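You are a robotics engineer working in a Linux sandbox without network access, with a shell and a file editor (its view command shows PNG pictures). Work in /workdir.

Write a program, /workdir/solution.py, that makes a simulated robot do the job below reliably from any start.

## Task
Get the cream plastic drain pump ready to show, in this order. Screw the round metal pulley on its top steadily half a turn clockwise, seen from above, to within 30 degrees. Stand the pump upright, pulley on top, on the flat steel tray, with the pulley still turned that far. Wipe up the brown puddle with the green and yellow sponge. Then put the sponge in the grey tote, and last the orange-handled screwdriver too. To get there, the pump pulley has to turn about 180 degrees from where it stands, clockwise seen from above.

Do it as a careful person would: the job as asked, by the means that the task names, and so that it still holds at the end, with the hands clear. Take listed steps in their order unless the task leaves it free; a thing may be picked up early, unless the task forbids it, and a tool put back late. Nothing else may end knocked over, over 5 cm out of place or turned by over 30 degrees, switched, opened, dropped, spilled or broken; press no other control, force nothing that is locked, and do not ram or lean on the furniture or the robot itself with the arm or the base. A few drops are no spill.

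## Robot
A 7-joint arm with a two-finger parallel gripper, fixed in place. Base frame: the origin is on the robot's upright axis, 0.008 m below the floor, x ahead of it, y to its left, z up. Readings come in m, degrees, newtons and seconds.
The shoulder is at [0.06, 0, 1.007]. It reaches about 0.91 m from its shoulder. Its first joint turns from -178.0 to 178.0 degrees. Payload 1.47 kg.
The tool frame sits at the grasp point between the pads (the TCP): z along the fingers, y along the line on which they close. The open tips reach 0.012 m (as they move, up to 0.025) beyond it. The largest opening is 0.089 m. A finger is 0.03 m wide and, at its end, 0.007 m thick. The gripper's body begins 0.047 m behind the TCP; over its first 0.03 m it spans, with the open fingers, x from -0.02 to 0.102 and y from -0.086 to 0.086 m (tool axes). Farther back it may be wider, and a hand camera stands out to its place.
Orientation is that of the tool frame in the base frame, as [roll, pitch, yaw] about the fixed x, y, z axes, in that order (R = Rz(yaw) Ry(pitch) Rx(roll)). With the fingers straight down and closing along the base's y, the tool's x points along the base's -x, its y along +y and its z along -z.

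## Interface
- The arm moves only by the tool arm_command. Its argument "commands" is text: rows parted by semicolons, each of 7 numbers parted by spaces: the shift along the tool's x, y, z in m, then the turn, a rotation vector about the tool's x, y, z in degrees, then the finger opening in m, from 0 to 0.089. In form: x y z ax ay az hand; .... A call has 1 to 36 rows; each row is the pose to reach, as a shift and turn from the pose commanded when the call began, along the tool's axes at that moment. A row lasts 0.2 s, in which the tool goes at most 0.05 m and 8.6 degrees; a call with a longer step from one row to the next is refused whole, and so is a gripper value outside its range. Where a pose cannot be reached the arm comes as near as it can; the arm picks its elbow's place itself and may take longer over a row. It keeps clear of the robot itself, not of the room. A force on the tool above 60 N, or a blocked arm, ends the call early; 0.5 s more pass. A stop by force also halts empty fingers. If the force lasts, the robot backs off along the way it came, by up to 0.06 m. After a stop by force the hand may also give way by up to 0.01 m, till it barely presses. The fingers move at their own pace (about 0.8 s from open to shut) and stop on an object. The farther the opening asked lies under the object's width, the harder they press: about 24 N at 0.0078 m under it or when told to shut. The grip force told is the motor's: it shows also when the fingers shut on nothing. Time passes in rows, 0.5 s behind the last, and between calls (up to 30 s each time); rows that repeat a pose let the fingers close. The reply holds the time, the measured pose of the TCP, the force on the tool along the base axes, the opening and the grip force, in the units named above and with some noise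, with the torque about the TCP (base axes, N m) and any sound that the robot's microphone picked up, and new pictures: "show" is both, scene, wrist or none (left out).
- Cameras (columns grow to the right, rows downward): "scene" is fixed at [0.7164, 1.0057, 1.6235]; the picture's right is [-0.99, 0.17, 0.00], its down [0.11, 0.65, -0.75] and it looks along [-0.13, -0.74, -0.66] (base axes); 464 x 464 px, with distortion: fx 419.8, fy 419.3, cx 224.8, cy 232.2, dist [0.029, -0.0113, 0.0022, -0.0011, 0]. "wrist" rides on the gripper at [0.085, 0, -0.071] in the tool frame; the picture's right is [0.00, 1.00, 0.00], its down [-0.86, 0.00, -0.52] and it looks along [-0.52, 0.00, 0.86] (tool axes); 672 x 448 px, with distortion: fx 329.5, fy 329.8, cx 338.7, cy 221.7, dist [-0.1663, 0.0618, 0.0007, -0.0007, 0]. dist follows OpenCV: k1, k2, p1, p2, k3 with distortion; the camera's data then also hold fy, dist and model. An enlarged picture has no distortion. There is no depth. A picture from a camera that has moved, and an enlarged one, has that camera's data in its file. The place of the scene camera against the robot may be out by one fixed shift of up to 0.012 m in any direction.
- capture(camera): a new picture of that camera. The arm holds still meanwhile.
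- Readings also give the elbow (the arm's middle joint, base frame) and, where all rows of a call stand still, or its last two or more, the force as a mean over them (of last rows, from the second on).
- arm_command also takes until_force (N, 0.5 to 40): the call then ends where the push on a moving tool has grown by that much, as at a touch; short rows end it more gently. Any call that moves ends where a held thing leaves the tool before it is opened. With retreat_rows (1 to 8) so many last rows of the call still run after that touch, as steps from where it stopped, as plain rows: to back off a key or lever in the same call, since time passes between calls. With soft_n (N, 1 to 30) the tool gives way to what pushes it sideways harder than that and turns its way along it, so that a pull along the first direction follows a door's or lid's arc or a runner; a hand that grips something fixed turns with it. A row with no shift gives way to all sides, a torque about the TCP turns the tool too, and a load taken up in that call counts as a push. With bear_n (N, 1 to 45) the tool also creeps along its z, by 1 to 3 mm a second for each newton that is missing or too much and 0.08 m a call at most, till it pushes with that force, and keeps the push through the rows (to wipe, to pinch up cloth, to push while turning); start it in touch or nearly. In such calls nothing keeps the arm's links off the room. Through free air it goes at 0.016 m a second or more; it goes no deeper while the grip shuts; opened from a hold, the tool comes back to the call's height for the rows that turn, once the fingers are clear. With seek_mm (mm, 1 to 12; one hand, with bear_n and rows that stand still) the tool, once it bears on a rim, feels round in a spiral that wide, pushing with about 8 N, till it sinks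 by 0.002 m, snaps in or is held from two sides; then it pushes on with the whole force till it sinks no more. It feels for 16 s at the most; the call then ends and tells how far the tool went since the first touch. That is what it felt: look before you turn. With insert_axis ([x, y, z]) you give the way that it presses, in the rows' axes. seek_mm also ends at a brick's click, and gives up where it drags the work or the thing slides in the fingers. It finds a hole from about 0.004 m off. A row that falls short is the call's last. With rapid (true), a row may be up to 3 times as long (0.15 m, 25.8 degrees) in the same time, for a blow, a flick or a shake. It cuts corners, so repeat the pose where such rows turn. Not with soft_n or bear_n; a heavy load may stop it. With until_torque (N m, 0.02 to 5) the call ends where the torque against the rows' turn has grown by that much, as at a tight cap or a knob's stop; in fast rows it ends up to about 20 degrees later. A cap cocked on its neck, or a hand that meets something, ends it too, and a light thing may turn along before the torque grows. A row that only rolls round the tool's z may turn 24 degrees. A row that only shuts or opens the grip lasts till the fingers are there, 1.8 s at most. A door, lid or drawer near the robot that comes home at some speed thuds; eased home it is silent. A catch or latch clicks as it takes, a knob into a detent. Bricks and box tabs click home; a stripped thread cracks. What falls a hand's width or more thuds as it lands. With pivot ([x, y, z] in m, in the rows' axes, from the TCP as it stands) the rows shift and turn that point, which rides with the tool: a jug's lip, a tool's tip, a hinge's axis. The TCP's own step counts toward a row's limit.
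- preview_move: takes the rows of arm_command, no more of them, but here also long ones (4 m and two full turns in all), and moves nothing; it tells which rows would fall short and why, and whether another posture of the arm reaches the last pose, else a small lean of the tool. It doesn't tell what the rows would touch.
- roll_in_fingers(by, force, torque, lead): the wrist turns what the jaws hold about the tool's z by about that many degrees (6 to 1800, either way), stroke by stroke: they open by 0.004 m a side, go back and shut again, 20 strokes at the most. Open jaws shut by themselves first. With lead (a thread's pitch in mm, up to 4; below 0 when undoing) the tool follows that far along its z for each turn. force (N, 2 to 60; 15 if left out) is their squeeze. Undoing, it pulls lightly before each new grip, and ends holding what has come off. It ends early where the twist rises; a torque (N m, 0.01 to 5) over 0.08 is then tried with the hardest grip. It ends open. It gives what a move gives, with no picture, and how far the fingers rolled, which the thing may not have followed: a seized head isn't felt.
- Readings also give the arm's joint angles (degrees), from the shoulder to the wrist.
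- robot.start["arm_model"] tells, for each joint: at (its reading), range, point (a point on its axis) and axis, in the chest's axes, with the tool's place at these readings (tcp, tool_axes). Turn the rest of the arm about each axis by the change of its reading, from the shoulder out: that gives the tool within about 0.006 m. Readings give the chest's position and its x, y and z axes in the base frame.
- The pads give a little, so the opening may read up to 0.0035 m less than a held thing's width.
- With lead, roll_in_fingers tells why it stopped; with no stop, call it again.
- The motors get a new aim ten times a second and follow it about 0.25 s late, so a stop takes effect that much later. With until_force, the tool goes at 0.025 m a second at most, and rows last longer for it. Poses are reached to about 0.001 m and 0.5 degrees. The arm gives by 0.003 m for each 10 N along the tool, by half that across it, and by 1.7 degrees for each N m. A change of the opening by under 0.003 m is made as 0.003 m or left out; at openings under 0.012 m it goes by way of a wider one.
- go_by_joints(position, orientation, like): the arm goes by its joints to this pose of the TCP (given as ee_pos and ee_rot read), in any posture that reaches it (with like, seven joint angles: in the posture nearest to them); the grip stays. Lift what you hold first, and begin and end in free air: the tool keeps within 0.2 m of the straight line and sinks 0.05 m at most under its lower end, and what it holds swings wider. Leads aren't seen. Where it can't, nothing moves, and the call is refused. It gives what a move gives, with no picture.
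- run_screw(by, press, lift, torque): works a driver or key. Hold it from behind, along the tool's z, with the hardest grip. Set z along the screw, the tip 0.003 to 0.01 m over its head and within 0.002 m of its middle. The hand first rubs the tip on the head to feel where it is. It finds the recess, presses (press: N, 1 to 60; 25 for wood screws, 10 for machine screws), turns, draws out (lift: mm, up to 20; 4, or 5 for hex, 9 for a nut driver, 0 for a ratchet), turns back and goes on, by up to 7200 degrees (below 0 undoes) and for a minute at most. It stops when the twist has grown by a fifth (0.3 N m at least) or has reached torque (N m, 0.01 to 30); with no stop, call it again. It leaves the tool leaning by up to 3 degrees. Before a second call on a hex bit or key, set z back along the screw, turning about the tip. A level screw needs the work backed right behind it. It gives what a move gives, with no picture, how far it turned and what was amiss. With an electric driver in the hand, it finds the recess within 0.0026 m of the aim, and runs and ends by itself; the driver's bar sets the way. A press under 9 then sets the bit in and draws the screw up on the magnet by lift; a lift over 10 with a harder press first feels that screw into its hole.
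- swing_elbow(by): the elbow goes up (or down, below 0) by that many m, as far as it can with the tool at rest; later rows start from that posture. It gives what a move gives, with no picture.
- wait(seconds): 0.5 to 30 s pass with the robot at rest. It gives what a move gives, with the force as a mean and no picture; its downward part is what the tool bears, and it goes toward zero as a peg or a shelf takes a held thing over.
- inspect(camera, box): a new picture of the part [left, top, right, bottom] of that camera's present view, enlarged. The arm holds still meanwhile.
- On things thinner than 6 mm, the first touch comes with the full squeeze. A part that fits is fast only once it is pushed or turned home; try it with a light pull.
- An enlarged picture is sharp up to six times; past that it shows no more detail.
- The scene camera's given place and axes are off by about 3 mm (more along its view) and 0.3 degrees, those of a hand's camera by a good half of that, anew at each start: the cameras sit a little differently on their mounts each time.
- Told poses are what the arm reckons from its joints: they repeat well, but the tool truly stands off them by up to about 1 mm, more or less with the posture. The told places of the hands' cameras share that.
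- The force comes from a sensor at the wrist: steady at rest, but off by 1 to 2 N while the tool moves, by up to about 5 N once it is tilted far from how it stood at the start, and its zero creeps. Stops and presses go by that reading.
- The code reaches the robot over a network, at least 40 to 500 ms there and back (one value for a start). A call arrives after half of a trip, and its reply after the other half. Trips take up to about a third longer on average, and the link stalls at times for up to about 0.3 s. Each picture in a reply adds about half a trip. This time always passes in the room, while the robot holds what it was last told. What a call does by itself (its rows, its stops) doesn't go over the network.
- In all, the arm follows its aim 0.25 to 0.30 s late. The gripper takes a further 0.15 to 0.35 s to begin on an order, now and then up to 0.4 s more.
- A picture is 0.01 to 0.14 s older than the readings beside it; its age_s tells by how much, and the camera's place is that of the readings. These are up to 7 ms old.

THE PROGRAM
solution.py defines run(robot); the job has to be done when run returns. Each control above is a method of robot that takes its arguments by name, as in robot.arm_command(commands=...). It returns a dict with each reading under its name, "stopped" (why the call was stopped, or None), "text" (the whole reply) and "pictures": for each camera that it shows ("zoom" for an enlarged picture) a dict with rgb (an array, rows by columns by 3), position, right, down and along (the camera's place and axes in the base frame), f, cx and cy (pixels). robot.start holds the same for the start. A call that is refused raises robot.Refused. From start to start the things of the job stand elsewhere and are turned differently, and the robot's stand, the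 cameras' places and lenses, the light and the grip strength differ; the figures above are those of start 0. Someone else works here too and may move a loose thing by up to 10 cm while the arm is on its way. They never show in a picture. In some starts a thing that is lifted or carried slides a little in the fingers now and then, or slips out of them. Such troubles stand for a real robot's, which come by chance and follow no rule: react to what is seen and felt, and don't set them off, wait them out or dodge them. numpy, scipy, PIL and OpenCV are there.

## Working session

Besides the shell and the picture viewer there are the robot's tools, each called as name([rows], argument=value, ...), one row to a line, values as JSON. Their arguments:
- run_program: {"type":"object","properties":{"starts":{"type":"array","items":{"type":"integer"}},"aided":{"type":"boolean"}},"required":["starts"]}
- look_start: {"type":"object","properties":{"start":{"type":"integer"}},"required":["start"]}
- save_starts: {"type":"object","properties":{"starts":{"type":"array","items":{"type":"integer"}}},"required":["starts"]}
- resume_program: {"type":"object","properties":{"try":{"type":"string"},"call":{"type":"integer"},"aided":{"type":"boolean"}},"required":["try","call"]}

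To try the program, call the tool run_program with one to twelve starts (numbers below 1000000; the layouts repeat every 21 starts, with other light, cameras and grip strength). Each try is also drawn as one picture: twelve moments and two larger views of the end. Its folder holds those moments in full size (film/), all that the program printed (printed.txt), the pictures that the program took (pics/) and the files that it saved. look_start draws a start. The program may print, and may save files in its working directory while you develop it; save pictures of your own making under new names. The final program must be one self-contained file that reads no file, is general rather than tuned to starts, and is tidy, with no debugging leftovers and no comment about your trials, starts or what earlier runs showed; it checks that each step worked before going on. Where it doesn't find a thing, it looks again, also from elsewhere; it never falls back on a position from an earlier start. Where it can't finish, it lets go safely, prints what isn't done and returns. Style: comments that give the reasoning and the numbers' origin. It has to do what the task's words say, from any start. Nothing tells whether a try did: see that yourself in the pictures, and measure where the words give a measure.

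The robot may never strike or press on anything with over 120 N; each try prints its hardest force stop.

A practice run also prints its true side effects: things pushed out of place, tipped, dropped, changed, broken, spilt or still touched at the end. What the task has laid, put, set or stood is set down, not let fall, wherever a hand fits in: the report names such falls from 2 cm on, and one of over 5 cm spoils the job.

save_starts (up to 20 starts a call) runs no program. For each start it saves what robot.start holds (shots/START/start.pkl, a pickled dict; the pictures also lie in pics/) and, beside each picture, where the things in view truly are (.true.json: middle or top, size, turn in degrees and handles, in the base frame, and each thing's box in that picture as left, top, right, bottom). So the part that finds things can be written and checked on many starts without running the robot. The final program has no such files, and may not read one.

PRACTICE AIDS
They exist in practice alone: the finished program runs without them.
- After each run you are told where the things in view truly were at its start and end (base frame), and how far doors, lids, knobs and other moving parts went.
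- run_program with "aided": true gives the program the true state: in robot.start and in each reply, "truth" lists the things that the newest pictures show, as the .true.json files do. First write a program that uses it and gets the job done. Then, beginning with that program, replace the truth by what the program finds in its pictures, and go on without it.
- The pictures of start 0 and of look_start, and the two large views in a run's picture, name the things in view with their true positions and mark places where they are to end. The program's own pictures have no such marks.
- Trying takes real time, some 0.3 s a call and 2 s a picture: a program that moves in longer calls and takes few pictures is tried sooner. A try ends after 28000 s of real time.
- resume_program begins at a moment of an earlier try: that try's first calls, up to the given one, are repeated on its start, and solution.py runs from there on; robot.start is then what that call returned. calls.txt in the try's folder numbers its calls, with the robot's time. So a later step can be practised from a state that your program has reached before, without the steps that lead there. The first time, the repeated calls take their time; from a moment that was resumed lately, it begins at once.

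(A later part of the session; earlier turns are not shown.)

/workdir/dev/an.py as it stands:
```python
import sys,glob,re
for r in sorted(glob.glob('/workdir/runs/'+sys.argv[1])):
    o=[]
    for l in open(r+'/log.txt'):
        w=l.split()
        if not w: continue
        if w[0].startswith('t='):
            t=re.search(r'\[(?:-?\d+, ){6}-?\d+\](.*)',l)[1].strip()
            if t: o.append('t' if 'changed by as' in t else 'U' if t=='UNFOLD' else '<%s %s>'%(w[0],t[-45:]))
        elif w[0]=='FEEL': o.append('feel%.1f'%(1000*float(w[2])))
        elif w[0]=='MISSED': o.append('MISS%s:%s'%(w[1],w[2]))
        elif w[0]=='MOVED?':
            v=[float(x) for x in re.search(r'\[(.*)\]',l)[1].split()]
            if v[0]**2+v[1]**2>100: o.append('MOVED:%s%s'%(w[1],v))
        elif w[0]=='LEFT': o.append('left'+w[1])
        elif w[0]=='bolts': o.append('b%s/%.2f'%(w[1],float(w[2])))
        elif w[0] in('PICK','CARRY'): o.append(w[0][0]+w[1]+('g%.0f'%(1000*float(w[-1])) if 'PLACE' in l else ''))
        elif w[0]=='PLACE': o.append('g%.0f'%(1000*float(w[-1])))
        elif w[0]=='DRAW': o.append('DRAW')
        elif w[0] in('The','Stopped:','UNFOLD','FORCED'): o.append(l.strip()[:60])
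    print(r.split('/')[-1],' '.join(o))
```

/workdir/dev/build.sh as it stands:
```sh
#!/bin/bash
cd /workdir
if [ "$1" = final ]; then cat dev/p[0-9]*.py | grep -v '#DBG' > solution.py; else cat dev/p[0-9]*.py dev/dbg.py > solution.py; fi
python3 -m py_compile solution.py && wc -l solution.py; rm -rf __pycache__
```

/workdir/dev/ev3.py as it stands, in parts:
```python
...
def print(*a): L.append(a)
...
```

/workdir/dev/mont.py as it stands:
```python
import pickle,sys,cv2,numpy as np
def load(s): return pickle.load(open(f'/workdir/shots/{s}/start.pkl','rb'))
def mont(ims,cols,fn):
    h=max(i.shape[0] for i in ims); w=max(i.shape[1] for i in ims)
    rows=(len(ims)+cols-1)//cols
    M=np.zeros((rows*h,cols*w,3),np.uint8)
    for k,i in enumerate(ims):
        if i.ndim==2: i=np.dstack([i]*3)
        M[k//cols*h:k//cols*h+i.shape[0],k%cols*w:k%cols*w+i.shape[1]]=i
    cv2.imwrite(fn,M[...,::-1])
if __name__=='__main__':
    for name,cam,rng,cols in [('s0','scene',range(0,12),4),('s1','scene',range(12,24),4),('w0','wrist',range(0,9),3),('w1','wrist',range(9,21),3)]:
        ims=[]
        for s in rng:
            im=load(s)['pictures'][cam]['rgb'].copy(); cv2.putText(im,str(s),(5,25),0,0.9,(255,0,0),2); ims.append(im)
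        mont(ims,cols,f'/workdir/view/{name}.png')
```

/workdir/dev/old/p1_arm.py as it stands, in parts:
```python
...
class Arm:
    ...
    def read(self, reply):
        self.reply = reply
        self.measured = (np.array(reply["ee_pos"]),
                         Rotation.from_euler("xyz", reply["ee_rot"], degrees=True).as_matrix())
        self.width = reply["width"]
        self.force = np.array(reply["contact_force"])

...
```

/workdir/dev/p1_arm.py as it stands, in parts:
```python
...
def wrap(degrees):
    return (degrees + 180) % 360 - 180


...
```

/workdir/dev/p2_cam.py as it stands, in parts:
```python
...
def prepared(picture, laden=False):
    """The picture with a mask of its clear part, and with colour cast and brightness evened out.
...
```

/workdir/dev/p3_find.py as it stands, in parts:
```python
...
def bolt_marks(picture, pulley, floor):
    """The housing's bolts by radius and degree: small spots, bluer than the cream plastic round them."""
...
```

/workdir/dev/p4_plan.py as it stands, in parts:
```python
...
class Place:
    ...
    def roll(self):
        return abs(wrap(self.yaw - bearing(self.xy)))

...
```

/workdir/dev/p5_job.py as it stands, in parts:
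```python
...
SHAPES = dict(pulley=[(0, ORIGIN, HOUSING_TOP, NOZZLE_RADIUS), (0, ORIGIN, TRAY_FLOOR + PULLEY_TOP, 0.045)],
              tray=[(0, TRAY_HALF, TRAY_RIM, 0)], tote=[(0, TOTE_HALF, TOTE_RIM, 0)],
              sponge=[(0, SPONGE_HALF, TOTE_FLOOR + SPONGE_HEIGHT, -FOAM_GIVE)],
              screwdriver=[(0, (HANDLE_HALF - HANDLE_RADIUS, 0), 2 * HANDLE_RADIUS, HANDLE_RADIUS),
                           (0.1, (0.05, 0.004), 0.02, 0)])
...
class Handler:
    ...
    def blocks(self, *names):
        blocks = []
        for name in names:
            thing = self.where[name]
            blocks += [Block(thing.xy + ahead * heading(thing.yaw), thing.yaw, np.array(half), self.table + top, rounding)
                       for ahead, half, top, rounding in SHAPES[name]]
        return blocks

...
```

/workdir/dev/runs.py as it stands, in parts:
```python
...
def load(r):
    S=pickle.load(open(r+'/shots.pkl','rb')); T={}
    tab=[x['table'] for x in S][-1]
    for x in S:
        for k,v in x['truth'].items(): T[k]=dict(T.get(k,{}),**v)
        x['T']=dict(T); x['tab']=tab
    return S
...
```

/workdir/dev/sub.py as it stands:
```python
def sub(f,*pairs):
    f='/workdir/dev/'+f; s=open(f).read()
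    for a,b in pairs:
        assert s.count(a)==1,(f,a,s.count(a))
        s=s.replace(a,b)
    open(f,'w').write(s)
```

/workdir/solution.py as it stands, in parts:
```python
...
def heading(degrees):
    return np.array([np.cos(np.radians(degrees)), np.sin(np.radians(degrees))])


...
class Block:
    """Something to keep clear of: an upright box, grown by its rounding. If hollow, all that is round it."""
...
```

```bash
cd /workdir && for s in 0 2 5 10; do echo == $s; grep -E 'TURN|CARRY|FORCED p|FEEL|pulley has|bolts|Done|LEFT' runs/014_start$s/log.txt | cut -c1-150 | head -40; done; ls runs/014_start0
```

```text
== 0
   FEEL 0 -0.0003 0.7697
Done: find the things.
   TURN 0.0 0.0 93.0
   TURN 59.99846539559252 -55.5 89.0
   TURN 120.09693079118506 -114.7 88.0
   TURN 179.99539618677758 -173.8 87.0
   bolts -6 0.8813282
   TURN 173.99539618677758 -173.8 87.0
Done: turn the pulley.
   CARRY 25 [0.61852839 0.02793133]
FORCED pulley 12 17
The pulley has slipped out of the fingers.
   CARRY 25 [0.83317761 0.13543098]
   CARRY 25 [0.61972474 0.02594912]
   FEEL 0 -0.0009 0.9048
   TURN 173.99539618677758 -200.5 106.0
Done: stand the pump on the tray.
   LEFT 0 6803
Done: wipe up the puddle.
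Done: put the sponge in the tote.
Done: put the screwdriver in the tote.
Done: check that the pump still stands on the tray.
== 2
   FEEL 0 0.0035 0.7535
Done: find the things.
   TURN 0.0 0.0 83.0
   TURN 59.74849795782859 -56.7 78.0
   TURN 120.09699591565717 -115.6 78.0
   TURN 179.94549387348573 -175.5 78.0
   bolts -5 0.9355975
   TURN 174.94549387348573 -175.5 78.0
Done: turn the pulley.
   CARRY 35 [ 0.65020356 -0.07425916]
FORCED pulley 13 19
The pulley has slipped out of the fingers.
   CARRY 35 [0.89151067 0.06674649]
   CARRY 30 [ 0.64936709 -0.07442612]
   FEEL 0 -0.001 0.8885
   TURN 174.94549387348573 -175.7 107.0
Done: stand the pump on the tray.
   LEFT 0 6733
Done: wipe up the puddle.
Done: put the sponge in the tote.
Done: put the screwdriver in the tote.
Done: check that the pump still stands on the tray.
== 5
   FEEL 0 -0.0023 0.7687
Done: find the things.
   TURN 0.0 0.0 86.0
   TURN 60.220212983913825 -56.7 83.0
   TURN 120.24042596782763 -112.4 78.0
   TURN 180.26063895174144 -170.8 77.0
   bolts -9 0.9805316
   TURN 171.26063895174144 -170.8 77.0
Done: turn the pulley.
   CARRY 30 [ 0.69848503 -0.07063841]
FORCED pulley 6 13
The pulley has slipped out of the fingers.
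   CARRY 30 [ 0.87652796 -0.00802551]
   CARRY 30 [ 0.69831148 -0.07026312]
   FEEL 0 -0.0009 0.9038
   TURN 171.26063895174144 -191.8 77.0
Done: stand the pump on the tray.
   LEFT 0 6753
Done: wipe up the puddle.
Done: put the sponge in the tote.
Done: put the screwdriver in the tote.
Done: check that the pump still stands on the tray.
== 10
   FEEL 0 -0.0025 0.7555
Done: find the things.
   TURN 0.0 0.0 88.0
   TURN 60.39996721989954 -54.4 83.0
   TURN 120.19993443979908 -111.7 81.0
   TURN 180.39990165969863 -172.3 81.0
   bolts -8 0.97249204
   TURN 172.39990165969863 -172.3 81.0
Done: turn the pulley.
   CARRY 25 [ 0.63102553 -0.03855144]
FORCED pulley 13 17
The pulley has slipped out of the fingers.
   CARRY 25 [0.85501834 0.05130081]
   CARRY 25 [ 0.63150724 -0.03181685]
   FEEL 0 -0.0008 0.8907
   TURN 172.39990165969863 -159.3 95.0
Done: stand the pump on the tray.
   LEFT 0 6419
Done: wipe up the puddle.
Done: put the sponge in the tote.
Done: put the screwdriver in the tote.
Done: check that the pump still stands on the tray.
calls.txt
film
film.png
log.txt
pics
printed.txt
shots.pkl
solution.py
```

```bash
cd /workdir && cat dev/sh.py && cat > dev/t12.py <<'E'
import sys,glob,pickle,numpy as np
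src=''.join(l for f in sorted(glob.glob('/workdir/dev/p[0-9]*.py')) for l in open(f) if '#DBG' not in l); exec(src)
for d in sorted(glob.glob('/workdir/runs/'+sys.argv[1])):
    S=pickle.load(open(d+'/shots.pkl','rb')); print(d); prev=None
    for k,s in enumerate(S):
        f=[x for x in s['found'] if x[0]=='pulley']
        if not f or 'survey' in s['tag']: continue
        xy,_,sc=f[0][1]; T=s['truth']
        if 'drain pump' not in T: continue
        pic=prepared(s['pic']); m=bolt_marks(pic,xy,s['table'])
        yaw=T['drain pump'].get('yaw'); now=T['pump pulley'].get('now')
        o=''
        if prev is not None:
            turns=np.arange(-180,180); ov=np.array([(np.roll(prev[0],t,axis=1)*m).sum() for t in turns])/np.linalg.norm(m)/np.linalg.norm(prev[0])
            pk=[i for i in range(360) if ov[i]>=ov[np.arange(i-15,i+16)%360].max() and ov[i]>.25]
            o='true %+.0f'%wrap(yaw-prev[1])+' '+' '.join('%d:%.2f'%(turns[i],ov[i]) for i in pk)
        print('  ',k,s['tag'][2:4],round(sc,2),yaw,now,T['drain pump'].get('tilt'),o)
        prev=(m,yaw)
E
python3 dev/t12.py '014_*'
```

```text
import sys,pickle,cv2,numpy as np
sys.path.insert(0,'/workdir/dev')
from mont import mont
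S=pickle.load(open(f'/workdir/runs/{sys.argv[1]}/shots.pkl','rb'))
ims=[]
for k in map(int,sys.argv[2:]):
    im=S[k]['pic']['rgb'].copy(); cv2.putText(im,str(k),(5,25),0,0.9,(255,0,0),2); ims.append(im)
mont(ims,2 if len(ims)<=4 else 3,'/workdir/view/a.png')
/workdir/runs/014_start0
   9 ['check_housing', 'locate'] 0.75 93.0 0.0 0 
   13 ['check_housing', 'locate'] 0.72 87.0 -173.8 0 true -6 -7:0.90
   17 ['locate', 'view'] 0.72 87.0 -173.8 0 true +0 0:0.98
   22 ['locate', 'view'] 0.53 82.0 -189.0 6 true -5 153:0.58
   23 ['locate', 'view'] 0.74 82.0 -189.0 6 true +0 0:0.50
   28 ['locate', 'view'] 0.73 104.0 -198.7 0 true +22 19:0.38
   33 ['locate', 'view'] 0.7 106.0 -200.5 0 true +2 2:0.96
   34 ['turn_pulley', 'check_housing'] 0.73 106.0 -200.5 0 true +0 0:1.00
   87 ['locate', 'view'] 0.7 106.0 -200.5 0 true +0 0:0.92
/workdir/runs/014_start10
   9 ['check_housing', 'locate'] 0.73 88.0 0.0 0 
   13 ['check_housing', 'locate'] 0.71 81.0 -172.3 0 true -7 -8:0.97
   17 ['locate', 'view'] 0.73 81.0 -172.3 0 true +0 0:0.99
   22 ['locate', 'view'] 0.44 96.0 -160.2 6 true +15 171:0.47
   24 ['locate', 'view'] 0.54 96.0 -160.2 6 true +0 -4:0.71 137:0.44
   25 ['locate', 'view'] 0.75 96.0 -160.2 6 true +0 0:0.45
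   30 ['locate', 'view'] 0.67 94.0 -159.4 0 true -2 -6:0.58
   35 ['locate', 'view'] 0.72 95.0 -159.3 0 true +1 0:0.85
   36 ['turn_pulley', 'check_housing'] 0.74 95.0 -159.3 0 true +0 0:0.98
   87 ['locate', 'view'] 0.7 95.0 -159.3 0 true +0 0:0.99
/workdir/runs/014_start2
   9 ['check_housing', 'locate'] 0.73 83.0 0.0 0 
   13 ['check_housing', 'locate'] 0.71 78.0 -175.5 0 true -5 -5:0.89
   17 ['locate', 'view'] 0.74 78.0 -175.5 0 true +0 0:0.98
   22 ['locate', 'view'] 0.59 105.0 -175.6 9 true +27 27:0.25
   23 ['locate', 'view'] 0.72 105.0 -175.6 9 true +0 -1:0.97
   28 ['locate', 'view'] 0.59 107.0 -175.9 0 true +2 6:0.33
   33 ['locate', 'view'] 0.63 107.0 -175.7 0 true +0 0:0.96
   34 ['turn_pulley', 'check_housing'] 0.68 107.0 -175.7 0 true +0 0:1.00
   81 ['locate', 'view'] 0.67 107.0 -175.7 0 true +0 0:0.99
/workdir/runs/014_start5
   9 ['check_housing', 'locate'] 0.68 86.0 0.0 0 
   13 ['check_housing', 'locate'] 0.74 77.0 -170.8 0 true -9 -9:0.98
   17 ['locate', 'view'] 0.75 77.0 -170.8 0 true +0 0:0.99
   22 ['locate', 'view'] 0.65 76.0 -191.3 8 true -1 -2:0.41
   27 ['locate', 'view'] 0.74 78.0 -193.6 0 true +2 3:0.41
   32 ['locate', 'view'] 0.77 77.0 -191.8 0 true -1 -1:0.98
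   33 ['turn_pulley', 'check_housing'] 0.77 77.0 -191.8 0 true +0 0:0.99
   79 ['locate', 'view'] 0.76 77.0 -191.8 0 true +0 0:0.98
```

```bash
cd /workdir && python3 - <<'E'
import pickle,cv2,numpy as np,sys
sys.path.insert(0,'dev')
from mont import mont
S=pickle.load(open('runs/014_start0/shots.pkl','rb'))
for k in range(9,35): print(k,S[k]['tag'][1:],np.round(S[k]['p'],3))
E
python3 dev/sh.py 014_start0 10 11 12 14 23 24; ls view; ls runs
```

```text
9 ['turn_pulley', 'check_housing', 'locate', 'view'] [0.769 0.124 1.017]
10 ['turn_pulley', 'check_housing', 'view'] [0.772 0.125 1.018]
11 ['turn_pulley', 'approach', 'is_gone'] [0.805 0.113 0.984]
12 ['turn_pulley', 'approach', 'is_gone'] [0.83  0.134 0.907]
13 ['turn_pulley', 'check_housing', 'locate', 'view'] [0.772 0.126 1.018]
14 ['turn_pulley', 'check_housing', 'view'] [0.773 0.125 1.017]
15 ['stand_pump', 'locate', 'view'] [ 0.554 -0.037  1.018]
16 ['stand_pump', 'locate', 'view'] [0.548 0.087 1.017]
17 ['stand_pump', 'locate', 'view'] [0.772 0.125 1.018]
18 ['stand_pump', 'carry_pump', 'approach', 'is_gone'] [0.813 0.133 0.987]
19 ['stand_pump', 'carry_pump', 'approach', 'is_gone'] [0.83  0.135 0.902]
20 ['stand_pump', 'locate', 'view'] [ 0.555 -0.037  1.018]
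21 ['stand_pump', 'locate', 'view'] [0.549 0.087 1.018]
22 ['stand_pump', 'locate', 'view'] [0.619 0.053 1.019]
23 ['stand_pump', 'locate', 'view'] [0.58  0.05  1.018]
24 ['stand_pump', 'carry_pump', 'approach', 'is_gone'] [0.623 0.052 0.99 ]
25 ['stand_pump', 'carry_pump', 'approach', 'is_gone'] [0.642 0.055 0.903]
26 ['stand_pump', 'locate', 'view'] [ 0.555 -0.038  1.019]
27 ['stand_pump', 'locate', 'view'] [0.55  0.086 1.019]
28 ['stand_pump', 'locate', 'view'] [0.772 0.125 1.019]
29 ['stand_pump', 'carry_pump', 'approach', 'is_gone'] [0.813 0.134 0.989]
30 ['stand_pump', 'carry_pump', 'approach', 'is_gone'] [0.832 0.134 0.901]
31 ['stand_pump', 'locate', 'view'] [ 0.556 -0.04   1.018]
32 ['stand_pump', 'locate', 'view'] [0.551 0.084 1.017]
33 ['stand_pump', 'locate', 'view'] [0.557 0.023 1.017]
34 ['stand_pump', 'turn_pulley', 'check_housing', 'locate', 'view'] [0.557 0.022 1.016]
a.png
b.png
s0.png
s1.png
w0.png
w1.png
003_start0
004_start0
005_start0
006_start0
007_start0
008_start0
008_start1
008_start10
008_start11
008_start2
008_start3
008_start4
008_start5
008_start6
008_start7
008_start8
008_start9
009_start0
009_start18
010_start0
010_start14
010_start18
010_start5
011_start0
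011_start1
011_start11
011_start13
011_start16
011_start2
011_start3
011_start4
011_start6
011_start7
011_start8
011_start9
012_start1
012_start12
012_start15
012_start17
012_start19
012_start20
013_start1
013_start11
013_start14
013_start16
013_start19
013_start6
014_start0
014_start10
014_start2
014_start5
```

View /workdir/view/a.png

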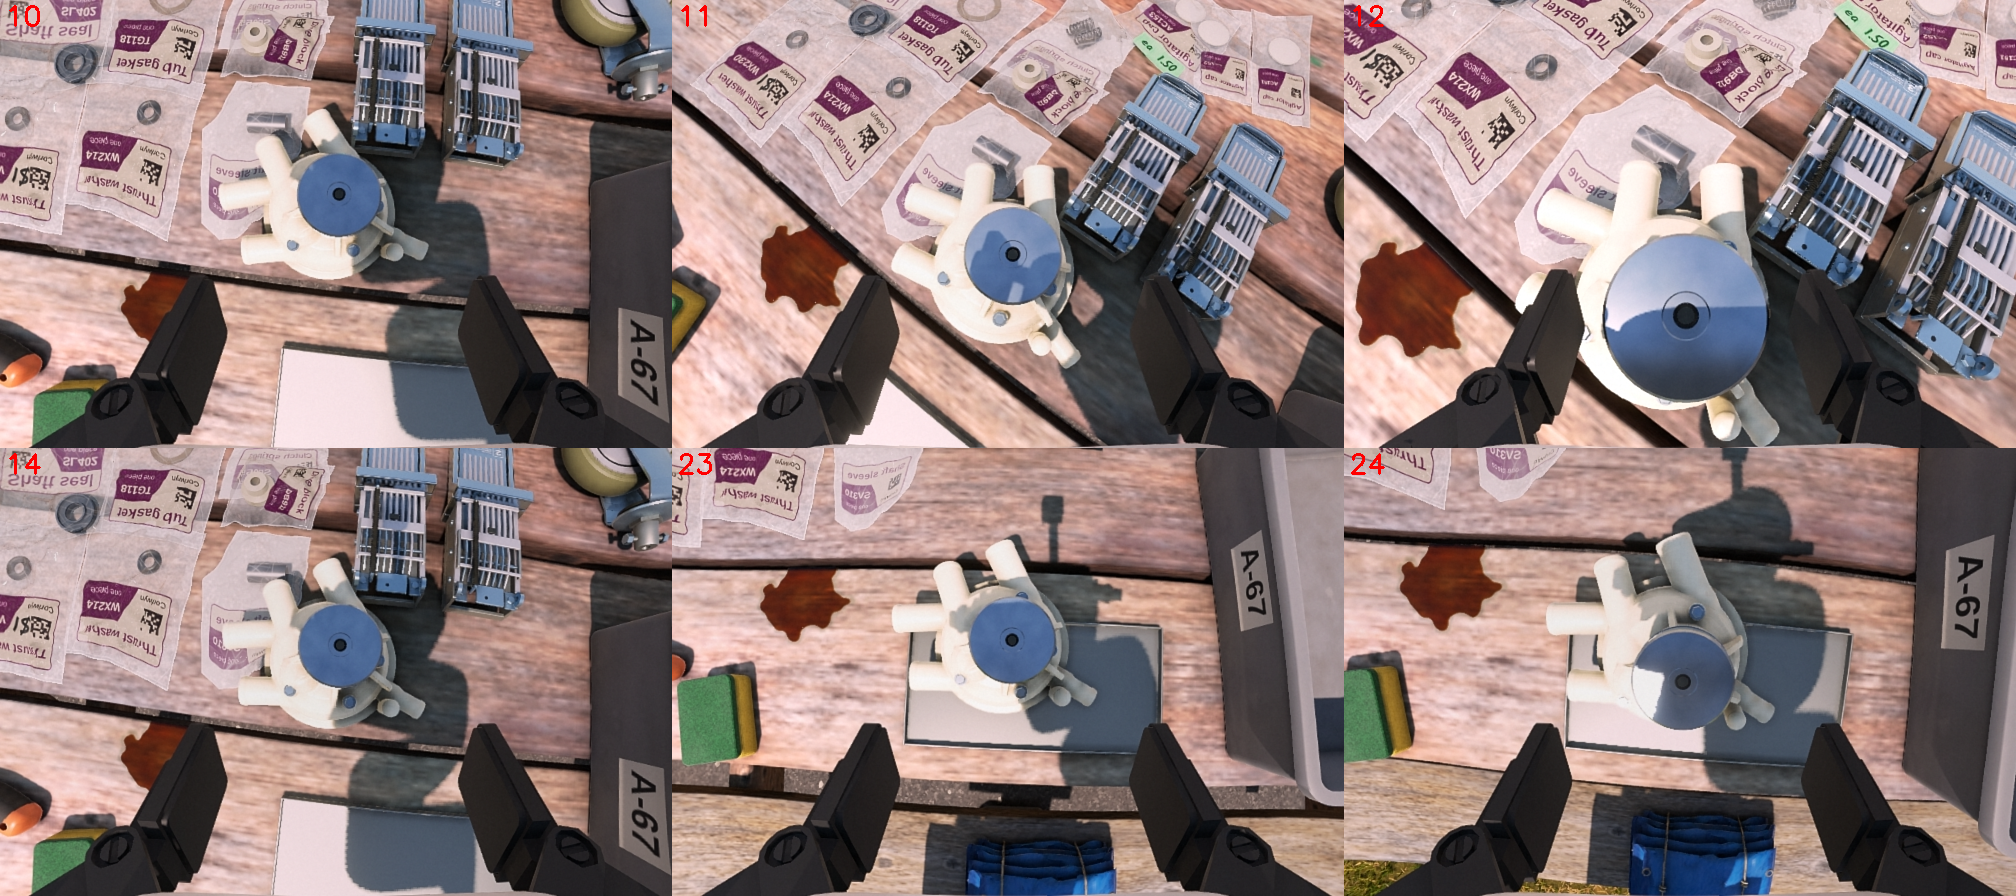

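```bash
cd /workdir && cat dev/p4_plan.py; dev/build.sh final; python3 -m pyflakes solution.py 2>&1 | head; awk 'length>120{print FILENAME": "FNR": "length}' solution.py
```

```text
# ------------------------------------------------------------------ grips and the room that they need

PAD_WIDTH, PAD_THICK = 0.03, 0.007  # from the robot's description
FOAM_GIVE = 0.005  # brushing the sponge by this much does no harm
AMPLE = 0.03  # several times the cameras' error: more room than this is no gain


def cheapest(options):
    """Of pairs of cost and plan, the plan that costs least, or None."""
    return min(options, key=lambda option: option[0])[1] if options else None


def wire(*corners):
    corners = np.array(corners, float)
    return np.vstack([np.linspace(a, b, int(np.linalg.norm(b - a) / 0.015) + 2) for a, b in zip(corners, corners[1:])])


def outline(half_length, half_width):
    return wire(*np.array([(-1, -1, 0), (1, -1, 0), (1, 1, 0), (-1, 1, 0), (-1, -1, 0)]) * [half_length, half_width, 0])


def tip_reach(opening):
    """How far the tips stand beyond the TCP. They swing on an arc: 0.012 m when open, 0.025 m at most."""
    return np.sqrt(0.055 ** 2 - ((opening - 0.018) / 2) ** 2) - 0.03


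@lru_cache(maxsize=None)
def hand_points(opening):
    """The hand's outer edges in the tool frame, after its description and its look in the scene picture."""
    tip, pad = tip_reach(opening), opening / 2 + PAD_THICK
    knuckle = np.interp(opening, [0, 0.03, 0.05, OPEN], [0.054, 0.066, 0.074, 0.086])
    side = np.vstack([
        *(wire((x, pad, tip), (x, pad, tip - 0.04)) for x in (-PAD_WIDTH / 2, PAD_WIDTH / 2)),  # pad
        wire((0, pad + 0.007, tip - 0.008), (0, pad + 0.007, tip - 0.045), (0, knuckle, tip - 0.075)),  # links
        *(wire((0.025 * x, 0.052, -0.047), (0.035 * x, 0.048, -0.15), (0.03 * x, 0.035, -0.26)) for x in (-1, 1)),
        wire((-0.056, 0.02, -0.083), (-0.056, 0.02, -0.12), (-0.04, 0, -0.15), (-0.04, 0, -0.26)),  # body's back
        wire((0.077, 0.014, -0.08), (0.097, 0.014, -0.067), (0.109, 0.014, -0.085))])  # camera
    return np.vstack([side, side * [1, -1, 1]])


def wrist_points(position, axes):
    """The underside of the wrist, which hangs low when the hand leans far.

    It is a tube of 38 mm radius that stands out 0.09 m to the right of the wrist's centre. That centre
    lies toward the shoulder, but the arm swings it round the tool's axis by -10 to 20 degrees.
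    """
    back = position - WRIST_BACK * axes[:, 2]
    right = np.cross(SHOULDER - back, axes[:, 2])
    right /= np.linalg.norm(right, axis=-1, keepdims=True)
    tube = np.vstack([turned(patch(WRIST_ASIDE, WRIST_ASIDE, 0, 0.09, 0.045), -swing) for swing in (-10, 20)])
    centres = back[..., None, :] + tube @ np.stack([np.cross(axes[:, 2], right), right], axis=-2)
    downward = [-UP] + [at(heading(turn), -1.0) / np.sqrt(2) for turn in range(0, 360, 60)]
    return np.concatenate([centres + 0.038 * way for way in downward], axis=-2)


@dataclass
class Block:
    """Something to keep clear of: an upright box, grown by its rounding. If hollow, all that is round it."""
    xy: np.ndarray
    yaw: float
    half: np.ndarray
    top: float
    rounding: float = 0.0
    hollow: bool = False

    def gap(self, points):
        over = np.abs(turned(points[..., :2] - self.xy, -self.yaw)) - self.half
        flat = np.linalg.norm(np.maximum(over, 0), axis=-1) + np.minimum(over.max(axis=-1), 0) - self.rounding
        flat, above = -flat if self.hollow else flat, points[..., 2] - self.top
        return np.hypot(np.maximum(flat, 0), np.maximum(above, 0)) + np.minimum(np.maximum(flat, above), 0)


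def clearance(points, blocks):
    return np.min([block.gap(points).min(axis=-1) for block in blocks], axis=0)


def inside(xy, box, half):
    return bool(np.all(np.abs(turned(xy - box.xy, -box.yaw)) <= half))


@dataclass
class Grip:
    """A way to hold a thing. Leaning the fingers away from the robot adds up to 0.15 m of reach."""
    lean: float
    depth: float  # how far the pads reach below the point that they hold
    width: float  # of the thing at that point
    height: float  # of that point over what the thing stands on
    opening: float  # to get round the thing and to let it go
    bank: float = 0.0
    load: np.ndarray = None  # the thing's outline

    def pose(self, xy, floor, yaw):
        # A leaning pad stands on a corner. The point lies midway on the level line across the pad.
        cos, sin = heading(max(self.lean, 0.1))
        depth = max(self.depth, 0.002)
        front = min(depth * cos / sin, (PAD_WIDTH - depth * sin) / cos)
        ahead = (front - depth * sin / cos) / 2
        seat = (np.array([-PAD_WIDTH / 2, 0, tip_reach(self.width)])
                + ahead * np.array([cos, 0, sin]) + self.depth * np.array([sin, 0, -cos]))
        axes = hand(yaw, self.lean, self.bank)
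        return at(xy, floor + self.height) - axes @ seat, axes

    def hand_cloud(self, xy, floor, yaw):
        position, axes = self.pose(xy, floor, yaw)
        points = position[..., None, :] + hand_points(self.opening) @ axes.T
        return np.concatenate([points, wrist_points(position, axes)], axis=-2)

    def cloud(self, xy, floor, yaw):
        """Points on wrist, hand and load. Like pose, it also takes an array of places."""
        load = at(xy, floor)[..., None, :] + self.load @ spin(yaw).T
        return np.concatenate([self.hand_cloud(xy, floor, yaw), load], axis=-2)

    def lowest(self):
        """The hand's least height over the floor, open or shut."""
        position, axes = self.pose(ORIGIN, 0.0, 0.0)
        return min(position[2] + (hand_points(opening) @ axes[2]).min() for opening in (self.opening, self.width))


@dataclass
class Place:
    """Where and how a thing is taken or left, and the gap that then remains round hand and thing."""
    grip: Grip
    xy: np.ndarray
    floor: float
    yaw: float
    gap: float = 0.0

    def pose(self):
        return self.grip.pose(self.xy, self.floor, self.yaw)

    def cloud(self):
        return self.grip.cloud(self.xy, self.floor, self.yaw)

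    def roll(self):
        return abs(wrap(self.yaw - bearing(self.xy)))

    def in_reach(self, limit=HARD_STRETCH, roll=135):
        """The roll is bounded so that the wrist's last joint keeps off its stop."""
        return self.roll() <= roll and stretch(*self.pose()) <= limit

    def cost(self):
        """Room counts; 20 degrees of roll weigh only as much as a millimetre of it."""
        return self.roll() / 2e4 - self.gap


def pulley_grip(lean):
    """By the middle of the pulley's 16 mm rim. A flat hand dips less, to stay over the pump's housing."""
    return Grip(lean, np.interp(lean, [35, 45], [0.02, 0.014]), 2 * PULLEY_RADIUS, PULLEY_TOP - 0.008, 0.08)


def stroke_plan(xy, floor, degrees):
    """A clockwise turn as equal strokes: the first grip, a stroke's size and their number.

    The leaning hand swings round the pulley, which costs reach, so a stroke spans 60 degrees at most.
    """
    least = int(np.ceil(abs(degrees) / 60))
    for count, lean in product(range(least, 3 * least + 1), range(45, 66, 5)):
        pick = Place(pulley_grip(lean), xy, floor, bearing(xy) + degrees / count / 2)
        if pick.in_reach(EASY_STRETCH):
            return pick, degrees / count, count
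    return None


def sponge_pick(sponge, floor, blocks):
    """Across the sponge's width and 9 mm short of its underside, so that only foam meets the table."""
    width, height = 2 * SPONGE_HALF[1], SPONGE_HEIGHT
    if 2 * sponge.half[1] < (width + height) / 2:  # it stands on its edge
        width, height = height, width
    options = []
    for yaw, lean, bank in product((sponge.yaw, sponge.yaw + 180), range(0, 51, 5), (0, -6, 6, -12, 12)):
        # Squeezed to 0.7 of its width, the foam holds with some 5 N and stays flat.
        grip = Grip(lean, 0.011, 0.7 * width, height - 0.011, width + 0.018, bank, outline(*SPONGE_HALF))
        pick = Place(grip, sponge.xy, floor, yaw)
        if pick.in_reach():
            gap = clearance(grip.hand_cloud(pick.xy, floor, yaw), blocks)
            # 6 mm of room come first, then a level hold, then a lean that also reaches puddle and tote.
            options.append((4000 * max(0.0, 0.006 - gap) + 5 * abs(bank) + abs(lean - 32) + pick.roll() / 30, pick))
    return cheapest(options)


def wipe_path(points, grip, table, blocks):
    """Places to slide the sponge through, so that it covers as many of the points as it can get at.

    It goes in lanes along the line on which the fingers close: so they push it and it cannot be pulled out.
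    """
    centre = points.mean(axis=0)
    margin = 0.007  # for the cameras' error, off the sponge's outline and round the other things
    cover, shut = SPONGE_HALF - margin, replace(grip, opening=grip.width + 0.004)
    options = []
    for roll in range(-90, 91, 15):
        yaw = bearing(centre) + roll
        local = turned(points - centre, -yaw)
        middle, half = (local.max(axis=0) + local.min(axis=0)) / 2, np.ptp(local, axis=0) / 2
        # Lanes overlap by half a sponge, and run till its middle is at the puddle's edge.
        spread, swing = max(0.0, half[0] + margin - cover[0]), max(0.025, half[1] - 0.005)
        ys = middle[1] + np.linspace(-swing, swing, 21)
        path, lengths, covered = [], [], np.zeros(len(local), bool)
        for x in middle[0] + np.linspace(-spread, spread, 1 + int(np.ceil(2 * spread / cover[0]))):
            lane = centre + turned([[x, y] for y in ys], yaw)
            labels, runs = ndimage.label((clearance(shut.cloud(lane, table, yaw), blocks) > margin)
                                         & (stretch(*grip.pose(lane, table, yaw)) <= HARD_STRETCH))
            if runs:
                run = np.flatnonzero(labels == 1 + np.bincount(labels)[1:].argmax())
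                ends = run[[-1, 0] if len(lengths) % 2 else [0, -1]]
                path += [Place(grip, xy, table, yaw) for xy in lane[ends]]
                lengths.append(len(run) / len(ys))
                covered |= ((np.abs(local[:, 0] - x) <= cover[0]) & (local[:, 1] >= ys[run[0]] - cover[1])
                            & (local[:, 1] <= ys[run[-1]] + cover[1]))
        if path:
            # Cover counts ten times as much as lanes of full length or a wrist that is not rolled.
            options.append((abs(roll) / 90 - np.mean(lengths) - 10 * covered.mean(), path + path[-2::-1]))
    return cheapest(options)


def tote_places(grip, tote, table, others=()):
    """All places on the tote's floor, 7.5 mm and 10 degrees apart, that the hand can reach and fits in."""
    blocks = [Block(tote.xy, tote.yaw, TOTE_INSIDE, table + TOTE_RIM, hollow=True), *others]
    x, y = TOTE_INSIDE - SPONGE_HALF[1]
    spots = tote.xy + turned(patch(-x, x, -y, y, 0.0075), tote.yaw)
    grip, floor = replace(grip, bank=0.0), table + TOTE_FLOOR
    places = []
    for yaw in bearing(tote.xy) + np.arange(-70, 71, 10):
        near = spots[stretch(*grip.pose(spots, floor, yaw)) <= HARD_STRETCH]
        gaps = clearance(grip.cloud(near, floor, yaw), blocks)
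        places += [Place(grip, xy, floor, yaw, gap) for xy, gap in zip(near, gaps) if gap > 0.002]
    return places


def sponge_place(grip, tote, table, share):
    """A place in the tote. If shared, it leaves room for the screwdriver: only a corner may be in reach."""
    def roomy(places):
        """Up to 250 of the better ones, spread over the whole floor."""
        enough = min(AMPLE, 0.4 * max((place.gap for place in places), default=0.0))
        places = sorted((place for place in places if place.gap >= enough), key=Place.cost)
        return places[::len(places) // 250 + 1]

    places = roomy(tote_places(grip, tote, table))
    # A lean of 35 degrees reaches farthest into the tote; with more, the wrist comes down on the rim.
    later = roomy(tote_places(driver_grip(HANDLE_HOLDS[0], 1, 35, 0), tote, table))
    if share and later:
        clouds, gaps = np.array([place.cloud() for place in later]), [place.gap for place in later]
        for place in places:
            sponge = Block(place.xy, place.yaw, SPONGE_HALF, place.floor + SPONGE_HEIGHT, -FOAM_GIVE)
            place.gap = min(place.gap, np.minimum(gaps, clearance(clouds, [sponge])).max())
    return min(places, key=Place.cost, default=None)


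# Where the screwdriver can be held: the distance from the handle's middle, and the thickness there.
# It is carried by the sleeve, near its balance; end, collar and shaft only serve to draw it nearer.
HANDLE_HOLDS = [(0.0, 0.032), (-0.02, 0.032)]
OTHER_HOLDS = [(-0.035, 0.032), (0.037, 0.025), (0.075, 0.007)]


@lru_cache(maxsize=None)
def driver_grip(hold, sense, lean, bank):
    """With the tip ahead (sense 1) or behind (-1), as deep as leaves 1.5 mm between hand and table."""
    along, thickness = hold
    load = np.vstack([outline(HANDLE_HALF, HANDLE_RADIUS), wire((HANDLE_HALF, 0, 0.012), (DRIVER_TIP, 0, 0.012))])
    # A banked hand opens less, as its lower finger would otherwise keep the upper one off the handle.
    opening = thickness + np.interp(abs(bank), [0, 20], [0.026, 0.015])
    grip = Grip(lean, 0.0, thickness, HANDLE_RADIUS, opening, bank, (load - [along, 0, 0]) * [sense, 1, 1])
    return replace(grip, depth=(grip.lowest() - 0.0015) / np.cos(np.radians(bank)))


def driver_picks(driver, floor, blocks, holds, most_bank, least_depth, limit=HARD_STRETCH):
    for hold, sense, lean, bank in product(holds, (1, -1), range(0, 56, 5), range(-most_bank, most_bank + 1, 5)):
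        grip = driver_grip(hold, sense, lean, bank)
        pick = Place(grip, driver.xy + hold[0] * heading(driver.yaw), floor, driver.yaw + 90 * (1 - sense))
        if grip.depth >= least_depth and pick.in_reach(limit):
            pick.gap = clearance(grip.hand_cloud(pick.xy, floor, pick.yaw), blocks)
            if pick.gap > 0.003:
                yield pick, hold, sense


class DriverPlans:
    """Ways to get the screwdriver into the tote, with at least that gap to its walls and its contents."""

    def __init__(self, tote, table, blocks, contents, gap):
        self.tote, self.table, self.blocks, self.contents, self.gap = tote, table, blocks, contents, gap
        self.places = {}

    def place(self, *hold_sense_lean):
        if hold_sense_lean not in self.places:
            places = tote_places(driver_grip(*hold_sense_lean, 0), self.tote, self.table, self.contents)
            self.places[hold_sense_lean] = min(places, key=Place.cost, default=None)
        return self.places[hold_sense_lean]

    def carry(self, driver, limit=HARD_STRETCH):
        """A pick and a place with the same lean, the pads at least 8 mm past the handle's widest line."""
        options = []
        for pick, hold, sense in driver_picks(driver, self.table, self.blocks, HANDLE_HOLDS, 15, 0.008, limit):
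            place = self.place(hold, sense, pick.grip.lean)
            if place and place.gap > self.gap:
                # All as lengths: room at both ends, a deep hold near the balance, an upright hand.
                worth = (min(place.gap, AMPLE) + min(pick.gap, 0.01) + 2 * pick.grip.depth + hold[0] / 4
                         - pick.grip.lean / 1e4)
                options.append((-worth, (pick, replace(place, grip=replace(pick.grip, bank=0.0)))))
        return cheapest(options)

    def draw(self, driver, toward):
        """For a screwdriver too far off for a firm hold: a pick by the fingertips, the shortest path
        5 mm over the table to where it can be carried from, and how it lies there."""
        picks = driver_picks(driver, self.table, self.blocks, HANDLE_HOLDS + OTHER_HOLDS, 55, -0.006)
        best = cheapest([(abs(hold[0]) / 50 + pick.grip.lean / 1e5 - min(pick.grip.depth, 0.012), (pick, hold[0]))
                         for pick, hold, _ in picks])
        if not best:
            return None
        (pick, along), way = best, toward - driver.xy
        length = np.linalg.norm(way)
        # A degree of turn moves the shaft by about 1/600 m.
        for share, turn in sorted(product(np.linspace(0, 1, 9), range(-120, 121, 15)),
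                                  key=lambda move: move[0] * length + abs(move[1]) / 600):
            path = [Place(pick.grip, driver.xy + k * share * way + along * heading(driver.yaw + k * turn),
                          self.table + 0.005, pick.yaw + k * turn)
                    for k in np.linspace(0, 1, int(max(share * length / 0.012, abs(turn) / 4)) + 2)]
            lying = Found(driver.xy + share * way, driver.yaw + turn)
            # It may roll when it is let go, so 20 mm of reach are kept in hand.
            if (all(place.in_reach(roll=150) for place in path)
                    and all(clearance(place.cloud(), self.blocks) > 0.005 for place in path[2:])
                    and self.carry(lying, HARD_STRETCH - 0.02)):
                return pick, path, lying
        return None
1400 solution.py
python3.13: No module named pyflakes
solution.py: 1058: 122
```

```bash
cd /workdir && python3 - <<'E'
exec(open('dev/sub.py').read())
sub('p5_job.py',("""            blocks += [Block(thing.xy + ahead * heading(thing.yaw), thing.yaw, np.array(half), self.table + top, rounding)
                       for ahead, half, top, rounding in SHAPES[name]]
""","""            for ahead, half, top, rounding in SHAPES[name]:
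                xy = thing.xy + ahead * heading(thing.yaw)
                blocks.append(Block(xy, thing.yaw, np.array(half), self.table + top, rounding))
"""))
E
dev/build.sh final; python3 - <<'E'
import ast,collections
t=ast.parse(open('/workdir/solution.py').read())
uses=collections.Counter(n.id for n in ast.walk(t) if isinstance(n,ast.Name) and isinstance(n.ctx,ast.Load))
attrs=collections.Counter(n.attr for n in ast.walk(t) if isinstance(n,ast.Attribute) and isinstance(n.ctx,ast.Load))
for n in ast.walk(t):
    if isinstance(n,ast.Name) and isinstance(n.ctx,ast.Store) and not uses[n.id] and not attrs[n.id] and n.id!='_': print('unused',n.id,n.lineno)
    if isinstance(n,(ast.FunctionDef,ast.ClassDef)) and not uses[n.name] and not attrs[n.name]: print('unused def',n.name)
    if isinstance(n,ast.alias) and not uses[n.asname or n.name]: print('unused import',n.name)
    if isinstance(n,ast.Attribute) and isinstance(n.ctx,ast.Store) and not attrs[n.attr]: print('unused attr',n.attr)
    if isinstance(n,ast.FunctionDef):
        u={m.id for m in ast.walk(n) if isinstance(m,ast.Name) and isinstance(m.ctx,ast.Load)}
        for a in n.args.args:
            if a.arg not in u: print('unused arg',n.name,a.arg)
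        for m in ast.walk(n):
            if isinstance(m,ast.Name) and isinstance(m.ctx,ast.Store) and m.id not in u and m.id!='_': print('unused local',n.name,m.id)
E
dev/build.sh
```

```text
1401 solution.py
1449 solution.py
```

run_program(starts=[40,41,44,46,47,50])

```text
start 40: the program ran to its end; ended at 402 s after 181 calls; force stops 0; side effects: none; picture: runs/015_start40/film.png
truly, at the start (base frame, m): pump pulley middle [0.813, 0.301, 0.894], turned to 0.0 degrees (shut 0.0, open 360.0); drain pump middle [0.823, 0.316, 0.824], turned 97.0 degrees; steel tray inside top [0.628, 0.182, 0.771], turned 171.0 degrees; sponge middle [0.51, 0.505, 0.786]; cross screwdriver middle [0.506, 0.704, 0.785], turned -135.0 degrees
truly, at the end (base frame, m): pump pulley middle [0.631, 0.179, 0.896], turned to -174.6 degrees (shut 0.0, open 360.0); drain pump middle [0.643, 0.193, 0.826], turned 91.0 degrees; sponge middle [0.778, -0.239, 0.79]; sale box top [0.83, -0.185, 0.774], turned 179.0 degrees; cross screwdriver middle [0.85, -0.164, 0.789], turned 144.0 degrees; steel tray middle [0.628, 0.182, 0.775], turned 171.0 degrees
truly, parts that move: pump pulley turns from 0 (shut) to 360 (open) degrees: 0 at the start, -174.6 to 0 on the way, -174.6 at the end; fifty cent push bar slides from 0 (shut) to 58 (open) mm: -0 at the start, -0 to -0 on the way, -0 at the end; seventy-five cent push bar slides from 0 (shut) to 58 (open) mm: -0 at the start, -0 to -0 on the way, -0 at the end; caster stem turns from 0 (shut) to 360 (open) degrees: -0 at the start, -0 to -0 on the way, -0 at the end; caster stem turns from 0 (shut) to 360 (open) degrees: 0 at the start, 0 to 0 on the way, 0 at the end; caster stem turns from 0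 (shut) to 360 (open) degrees: -0 at the start, -0 to -0 on the way, -0 at the end; caster wheel turns from 0 (shut) to 360 (open) degrees: -0 at the start, -0 to -0 on the way, -0 at the end; caster wheel turns from 0 (shut) to 360 (open) degrees: -0 at the start, -0 to -0 on the way, -0 at the end

start 41: the program ran to its end; ended at 397 s after 192 calls; force stops 0; side effects: none; picture: runs/015_start41/film.png
truly, at the start (base frame, m): pump pulley middle [0.866, 0.212, 0.882], turned to 0.0 degrees (shut 0.0, open 360.0); drain pump middle [0.877, 0.227, 0.813], turned 94.0 degrees; steel tray inside top [0.651, 0.101, 0.76], turned -176.0 degrees; sponge middle [0.57, 0.473, 0.774]; sale box top [0.862, -0.205, 0.762], turned -176.0 degrees; cross screwdriver middle [0.617, 0.683, 0.773], turned 38.0 degrees
truly, at the end (base frame, m): pump pulley middle [0.653, 0.102, 0.884], turned to -175.2 degrees (shut 0.0, open 360.0); drain pump middle [0.667, 0.114, 0.815], turned 81.0 degrees; sponge middle [0.824, -0.263, 0.778]; sale box top [0.862, -0.205, 0.762], turned -176.0 degrees; cross screwdriver middle [0.925, -0.191, 0.777], turned -14.0 degrees; steel tray middle [0.651, 0.101, 0.763], turned -176.0 degrees
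truly, parts that move: pump pulley turns from 0 (shut) to 360 (open) degrees: 0 at the start, -175.5 to 0 on the way, -175.2 at the end; fifty cent push bar slides from 0 (shut) to 58 (open) mm: -0 at the start, -0 to -0 on the way, -0 at the end; seventy-five cent push bar slides from 0 (shut) to 58 (open) mm: -0 at the start, -0 to -0 on the way, -0 at the end; caster stem turns from 0 (shut) to 360 (open) degrees: -0 at the start, -0 to -0 on the way, -0 at the end; caster wheel turns from 0 (shut) to 360 (open) degrees: -0 at the start, -0 to -0 on the way, -0 at the end; caster wheel turns from 0 (shut) to 360 (open) degrees: 0 at the start, 0 to 0 on the way, 0 at the end; caster stem turns from 0 (shut) to 360 (open) degrees: -0 at the start, -0 to -0 on the way, -0 at the end; caster stem turns from 0 (shut) to 360 (open) degrees: 0 at the start, 0 to 0 on the way, 0 at the end

start 44: the program ran to its end; ended at 333 s after 165 calls; force stops 0; side effects: none; picture: runs/015_start44/film.png
truly, at the start (base frame, m): pump pulley middle [0.89, 0.069, 0.876], turned to 0.0 degrees (shut 0.0, open 360.0); drain pump middle [0.903, 0.081, 0.806], turned 83.0 degrees; steel tray inside top [0.647, -0.072, 0.753], turned 10.0 degrees; sponge middle [0.656, 0.232, 0.768]; sale box top [0.7, -0.496, 0.755], turned 86.0 degrees; cross screwdriver middle [0.666, 0.401, 0.767], turned 91.0 degrees
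truly, at the end (base frame, m): pump pulley middle [0.65, -0.07, 0.878], turned to -172.2 degrees (shut 0.0, open 360.0); drain pump middle [0.666, -0.06, 0.808], turned 74.0 degrees; sponge middle [0.751, -0.436, 0.772]; sale box top [0.7, -0.496, 0.755], turned 86.0 degrees; cross screwdriver middle [0.725, -0.558, 0.771], turned -46.0 degrees; steel tray middle [0.648, -0.072, 0.757], turned 10.0 degrees
truly, parts that move: pump pulley turns from 0 (shut) to 360 (open) degrees: 0 at the start, -173.4 to 0.2 on the way, -172.2 at the end; fifty cent push bar slides from 0 (shut) to 58 (open) mm: -0 at the start, -0 to -0 on the way, -0 at the end; seventy-five cent push bar slides from 0 (shut) to 58 (open) mm: -0 at the start, -0 to -0 on the way, -0 at the end; caster stem turns from 0 (shut) to 360 (open) degrees: 0 at the start, 0 to 0 on the way, 0 at the end; caster stem turns from 0 (shut) to 360 (open) degrees: -0 at the start, -0 to -0 on the way, -0 at the end; caster wheel turns from 0 (shut) to 360 (open) degrees: -0 at the start, -0 to -0 on the way, -0 at the end; caster wheel turns from 0 (shut) to 360 (open) degrees: -0 at the start, -0 to -0 on the way, -0 at the end; caster wheel turns from 0 (shut) to 360 (open) degrees: 0 at the start, 0 to 0 on the way, 0 at the end

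start 46: the program ran to its end; ended at 344 s after 185 calls; force stops 0; side effects: none; picture: runs/015_start46/film.png
truly, at the start (base frame, m): pump pulley middle [0.599, 0.63, 0.883], turned to 0.0 degrees (shut 0.0, open 360.0); drain pump middle [0.599, 0.649, 0.813], turned 130.0 degrees; steel tray inside top [0.47, 0.423, 0.76], turned 34.0 degrees; sponge middle [0.29, 0.581, 0.775]; sale box top [0.84, 0.29, 0.762], turned -140.0 degrees; cross screwdriver middle [0.132, 0.791, 0.774], turned -99.0 degrees
truly, at the end (base frame, m): pump pulley middle [0.472, 0.422, 0.885], turned to -172.1 degrees (shut 0.0, open 360.0); drain pump middle [0.475, 0.441, 0.815], turned 122.0 degrees; sponge middle [0.818, 0.211, 0.779]; sale box top [0.84, 0.29, 0.762], turned -140.0 degrees; cross screwdriver middle [0.784, 0.295, 0.778], turned -160.0 degrees; steel tray middle [0.471, 0.423, 0.764], turned 34.0 degrees
truly, parts that move: pump pulley turns from 0 (shut) to 360 (open) degrees: 0 at the start, -172.1 to 0.1 on the way, -172.1 at the end; seventy-five cent push bar slides from 0 (shut) to 58 (open) mm: -0 at the start, -0 to -0 on the way, -0 at the end; fifty cent push bar slides from 0 (shut) to 58 (open) mm: -0 at the start, -0 to -0 on the way, -0 at the end; caster stem turns from 0 (shut) to 360 (open) degrees: 0 at the start, 0 to 0 on the way, 0 at the end; caster stem turns from 0 (shut) to 360 (open) degrees: -0 at the start, -0 to -0 on the way, -0 at the end; caster wheel turns from 0 (shut) to 360 (open) degrees: -0 at the start, -0 to -0 on the way, 0 at the end; caster wheel turns from 0 (shut) to 360 (open) degrees: -0 at the start, -0 to -0 on the way, -0 at the end; caster wheel turns from 0 (shut) to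 360 (open) degrees: 0 at the start, 0 to 0 on the way, 0 at the end

start 47: the program ran to its end; ended at 424 s after 185 calls; force stops 0; side effects: none; picture: runs/015_start47/film.png
truly, at the start (base frame, m): pump pulley middle [0.877, -0.011, 0.891], turned to 0.0 degrees (shut 0.0, open 360.0); drain pump middle [0.891, 0.002, 0.821], turned 86.0 degrees; steel tray inside top [0.698, -0.069, 0.768], turned 171.0 degrees; sponge middle [0.611, 0.158, 0.782]; sale box top [0.69, -0.455, 0.77], turned 153.0 degrees; cross screwdriver middle [0.632, 0.352, 0.781], turned -118.0 degrees
truly, at the end (base frame, m): pump pulley middle [0.698, -0.072, 0.893], turned to -173.3 degrees (shut 0.0, open 360.0); drain pump middle [0.713, -0.06, 0.823], turned 80.0 degrees; sponge middle [0.618, -0.48, 0.786]; sale box top [0.69, -0.455, 0.77], turned 153.0 degrees; cross screwdriver middle [0.745, -0.471, 0.783], turned -43.0 degrees; steel tray middle [0.698, -0.069, 0.772], turned 171.0 degrees; shaft sleeve bag middle [0.934, 0.092, 0.778], turned 86.0 degrees; sale box middle [0.69, -0.455, 0.826], turned 153.0 degrees
truly, parts that move: pump pulley turns from 0 (shut) to 360 (open) degrees: 0 at the start, -173.6 to 0.2 on the way, -173.3 at the end; seventy-five cent push bar slides from 0 (shut) to 58 (open) mm: -0 at the start, -0 to -0 on the way, -0 at the end; fifty cent push bar slides from 0 (shut) to 58 (open) mm: -0 at the start, -0 to -0 on the way, -0 at the end; caster stem turns from 0 (shut) to 360 (open) degrees: -0 at the start, -0 to -0 on the way, 0 at the end; caster stem turns from 0 (shut) to 360 (open) degrees: 0 at the start, 0 to 0 on the way, 0 at the end; caster stem turns from 0 (shut) to 360 (open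) degrees: -0 at the start, -0 to -0 on the way, -0 at the end; caster wheel turns from 0 (shut) to 360 (open) degrees: -0 at the start, -0 to -0 on the way, -0 at the end
The screwdriver has slipped out of the fingers.

start 50: the program ran to its end; ended at 344 s after 164 calls; force stops 0; side effects: none; picture: runs/015_start50/film.png
truly, at the start (base frame, m): pump pulley middle [0.653, 0.578, 0.887], turned to 0.0 degrees (shut 0.0, open 360.0); drain pump middle [0.653, 0.596, 0.818], turned 129.0 degrees; steel tray inside top [0.539, 0.364, 0.765], turned -141.0 degrees; sponge middle [0.355, 0.572, 0.779]; sale box top [0.834, 0.051, 0.767], turned -36.0 degrees; cross screwdriver middle [0.261, 0.704, 0.778], turned 12.0 degrees
truly, at the end (base frame, m): pump pulley middle [0.54, 0.367, 0.889], turned to -172.1 degrees (shut 0.0, open 360.0); drain pump middle [0.543, 0.385, 0.82], turned 120.0 degrees; sponge middle [0.895, -0.004, 0.783]; sale box top [0.834, 0.051, 0.767], turned -36.0 degrees; cross screwdriver middle [0.813, 0.087, 0.782], turned 4.0 degrees; steel tray middle [0.539, 0.364, 0.768], turned -141.0 degrees
truly, parts that move: pump pulley turns from 0 (shut) to 360 (open) degrees: 0 at the start, -172.5 to 0 on the way, -172.1 at the end; fifty cent push bar slides from 0 (shut) to 58 (open) mm: -0 at the start, -0 to -0 on the way, -0 at the end; seventy-five cent push bar slides from 0 (shut) to 58 (open) mm: -0 at the start, -0 to -0 on the way, -0 at the end; caster stem turns from 0 (shut) to 360 (open) degrees: 0 at the start, 0 to 0 on the way, 0 at the end; caster stem turns from 0 (shut) to 360 (open) degrees: 0 at the start, 0 to 0 on the way, 0 at the end; caster stem turns from 0 (shut)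 to 360 (open) degrees: -0 at the start, -0 to -0 on the way, -0 at the end
```

```bash
cd /workdir; python3 dev/an.py '015_*'
```

```text
015_start40 U t feel-5.6 b-7/0.94 C30 t t feel-1.1 b2/0.94 P30 t left0 g24 t DRAW P40g28 t
015_start41 U t feel4.5 MOVED:pulley[-66.0, 66.0] b-28/0.98 b-3/0.98 U C20 t t feel-1.0 b1/0.96 P30 t left0 g22 t P30g25 t
015_start44 U t feel-0.1 b-8/0.95 C35 t t feel-1.1 b-1/0.91 P30 t left0 g25 t P25g30 t
015_start46 U t feel-2.7 b-8/0.91 C35 t t feel-0.9 b0/0.91 P30 t left0 g23 t P35g23 P30g26 t
015_start47 U t feel-4.7 b-7/0.96 C30 t t feel-0.9 b1/0.98 P30 t left0 g24 t P15g31 <t=331.0 hing left the tool; the commanded pose is now> The screwdriver has slipped out of the fingers. P15g31 t
015_start50 U t feel-1.3 b-8/0.93 C35 t t feel-0.9 b0/0.91 P30 t left0 g29 t P0g51 t
```

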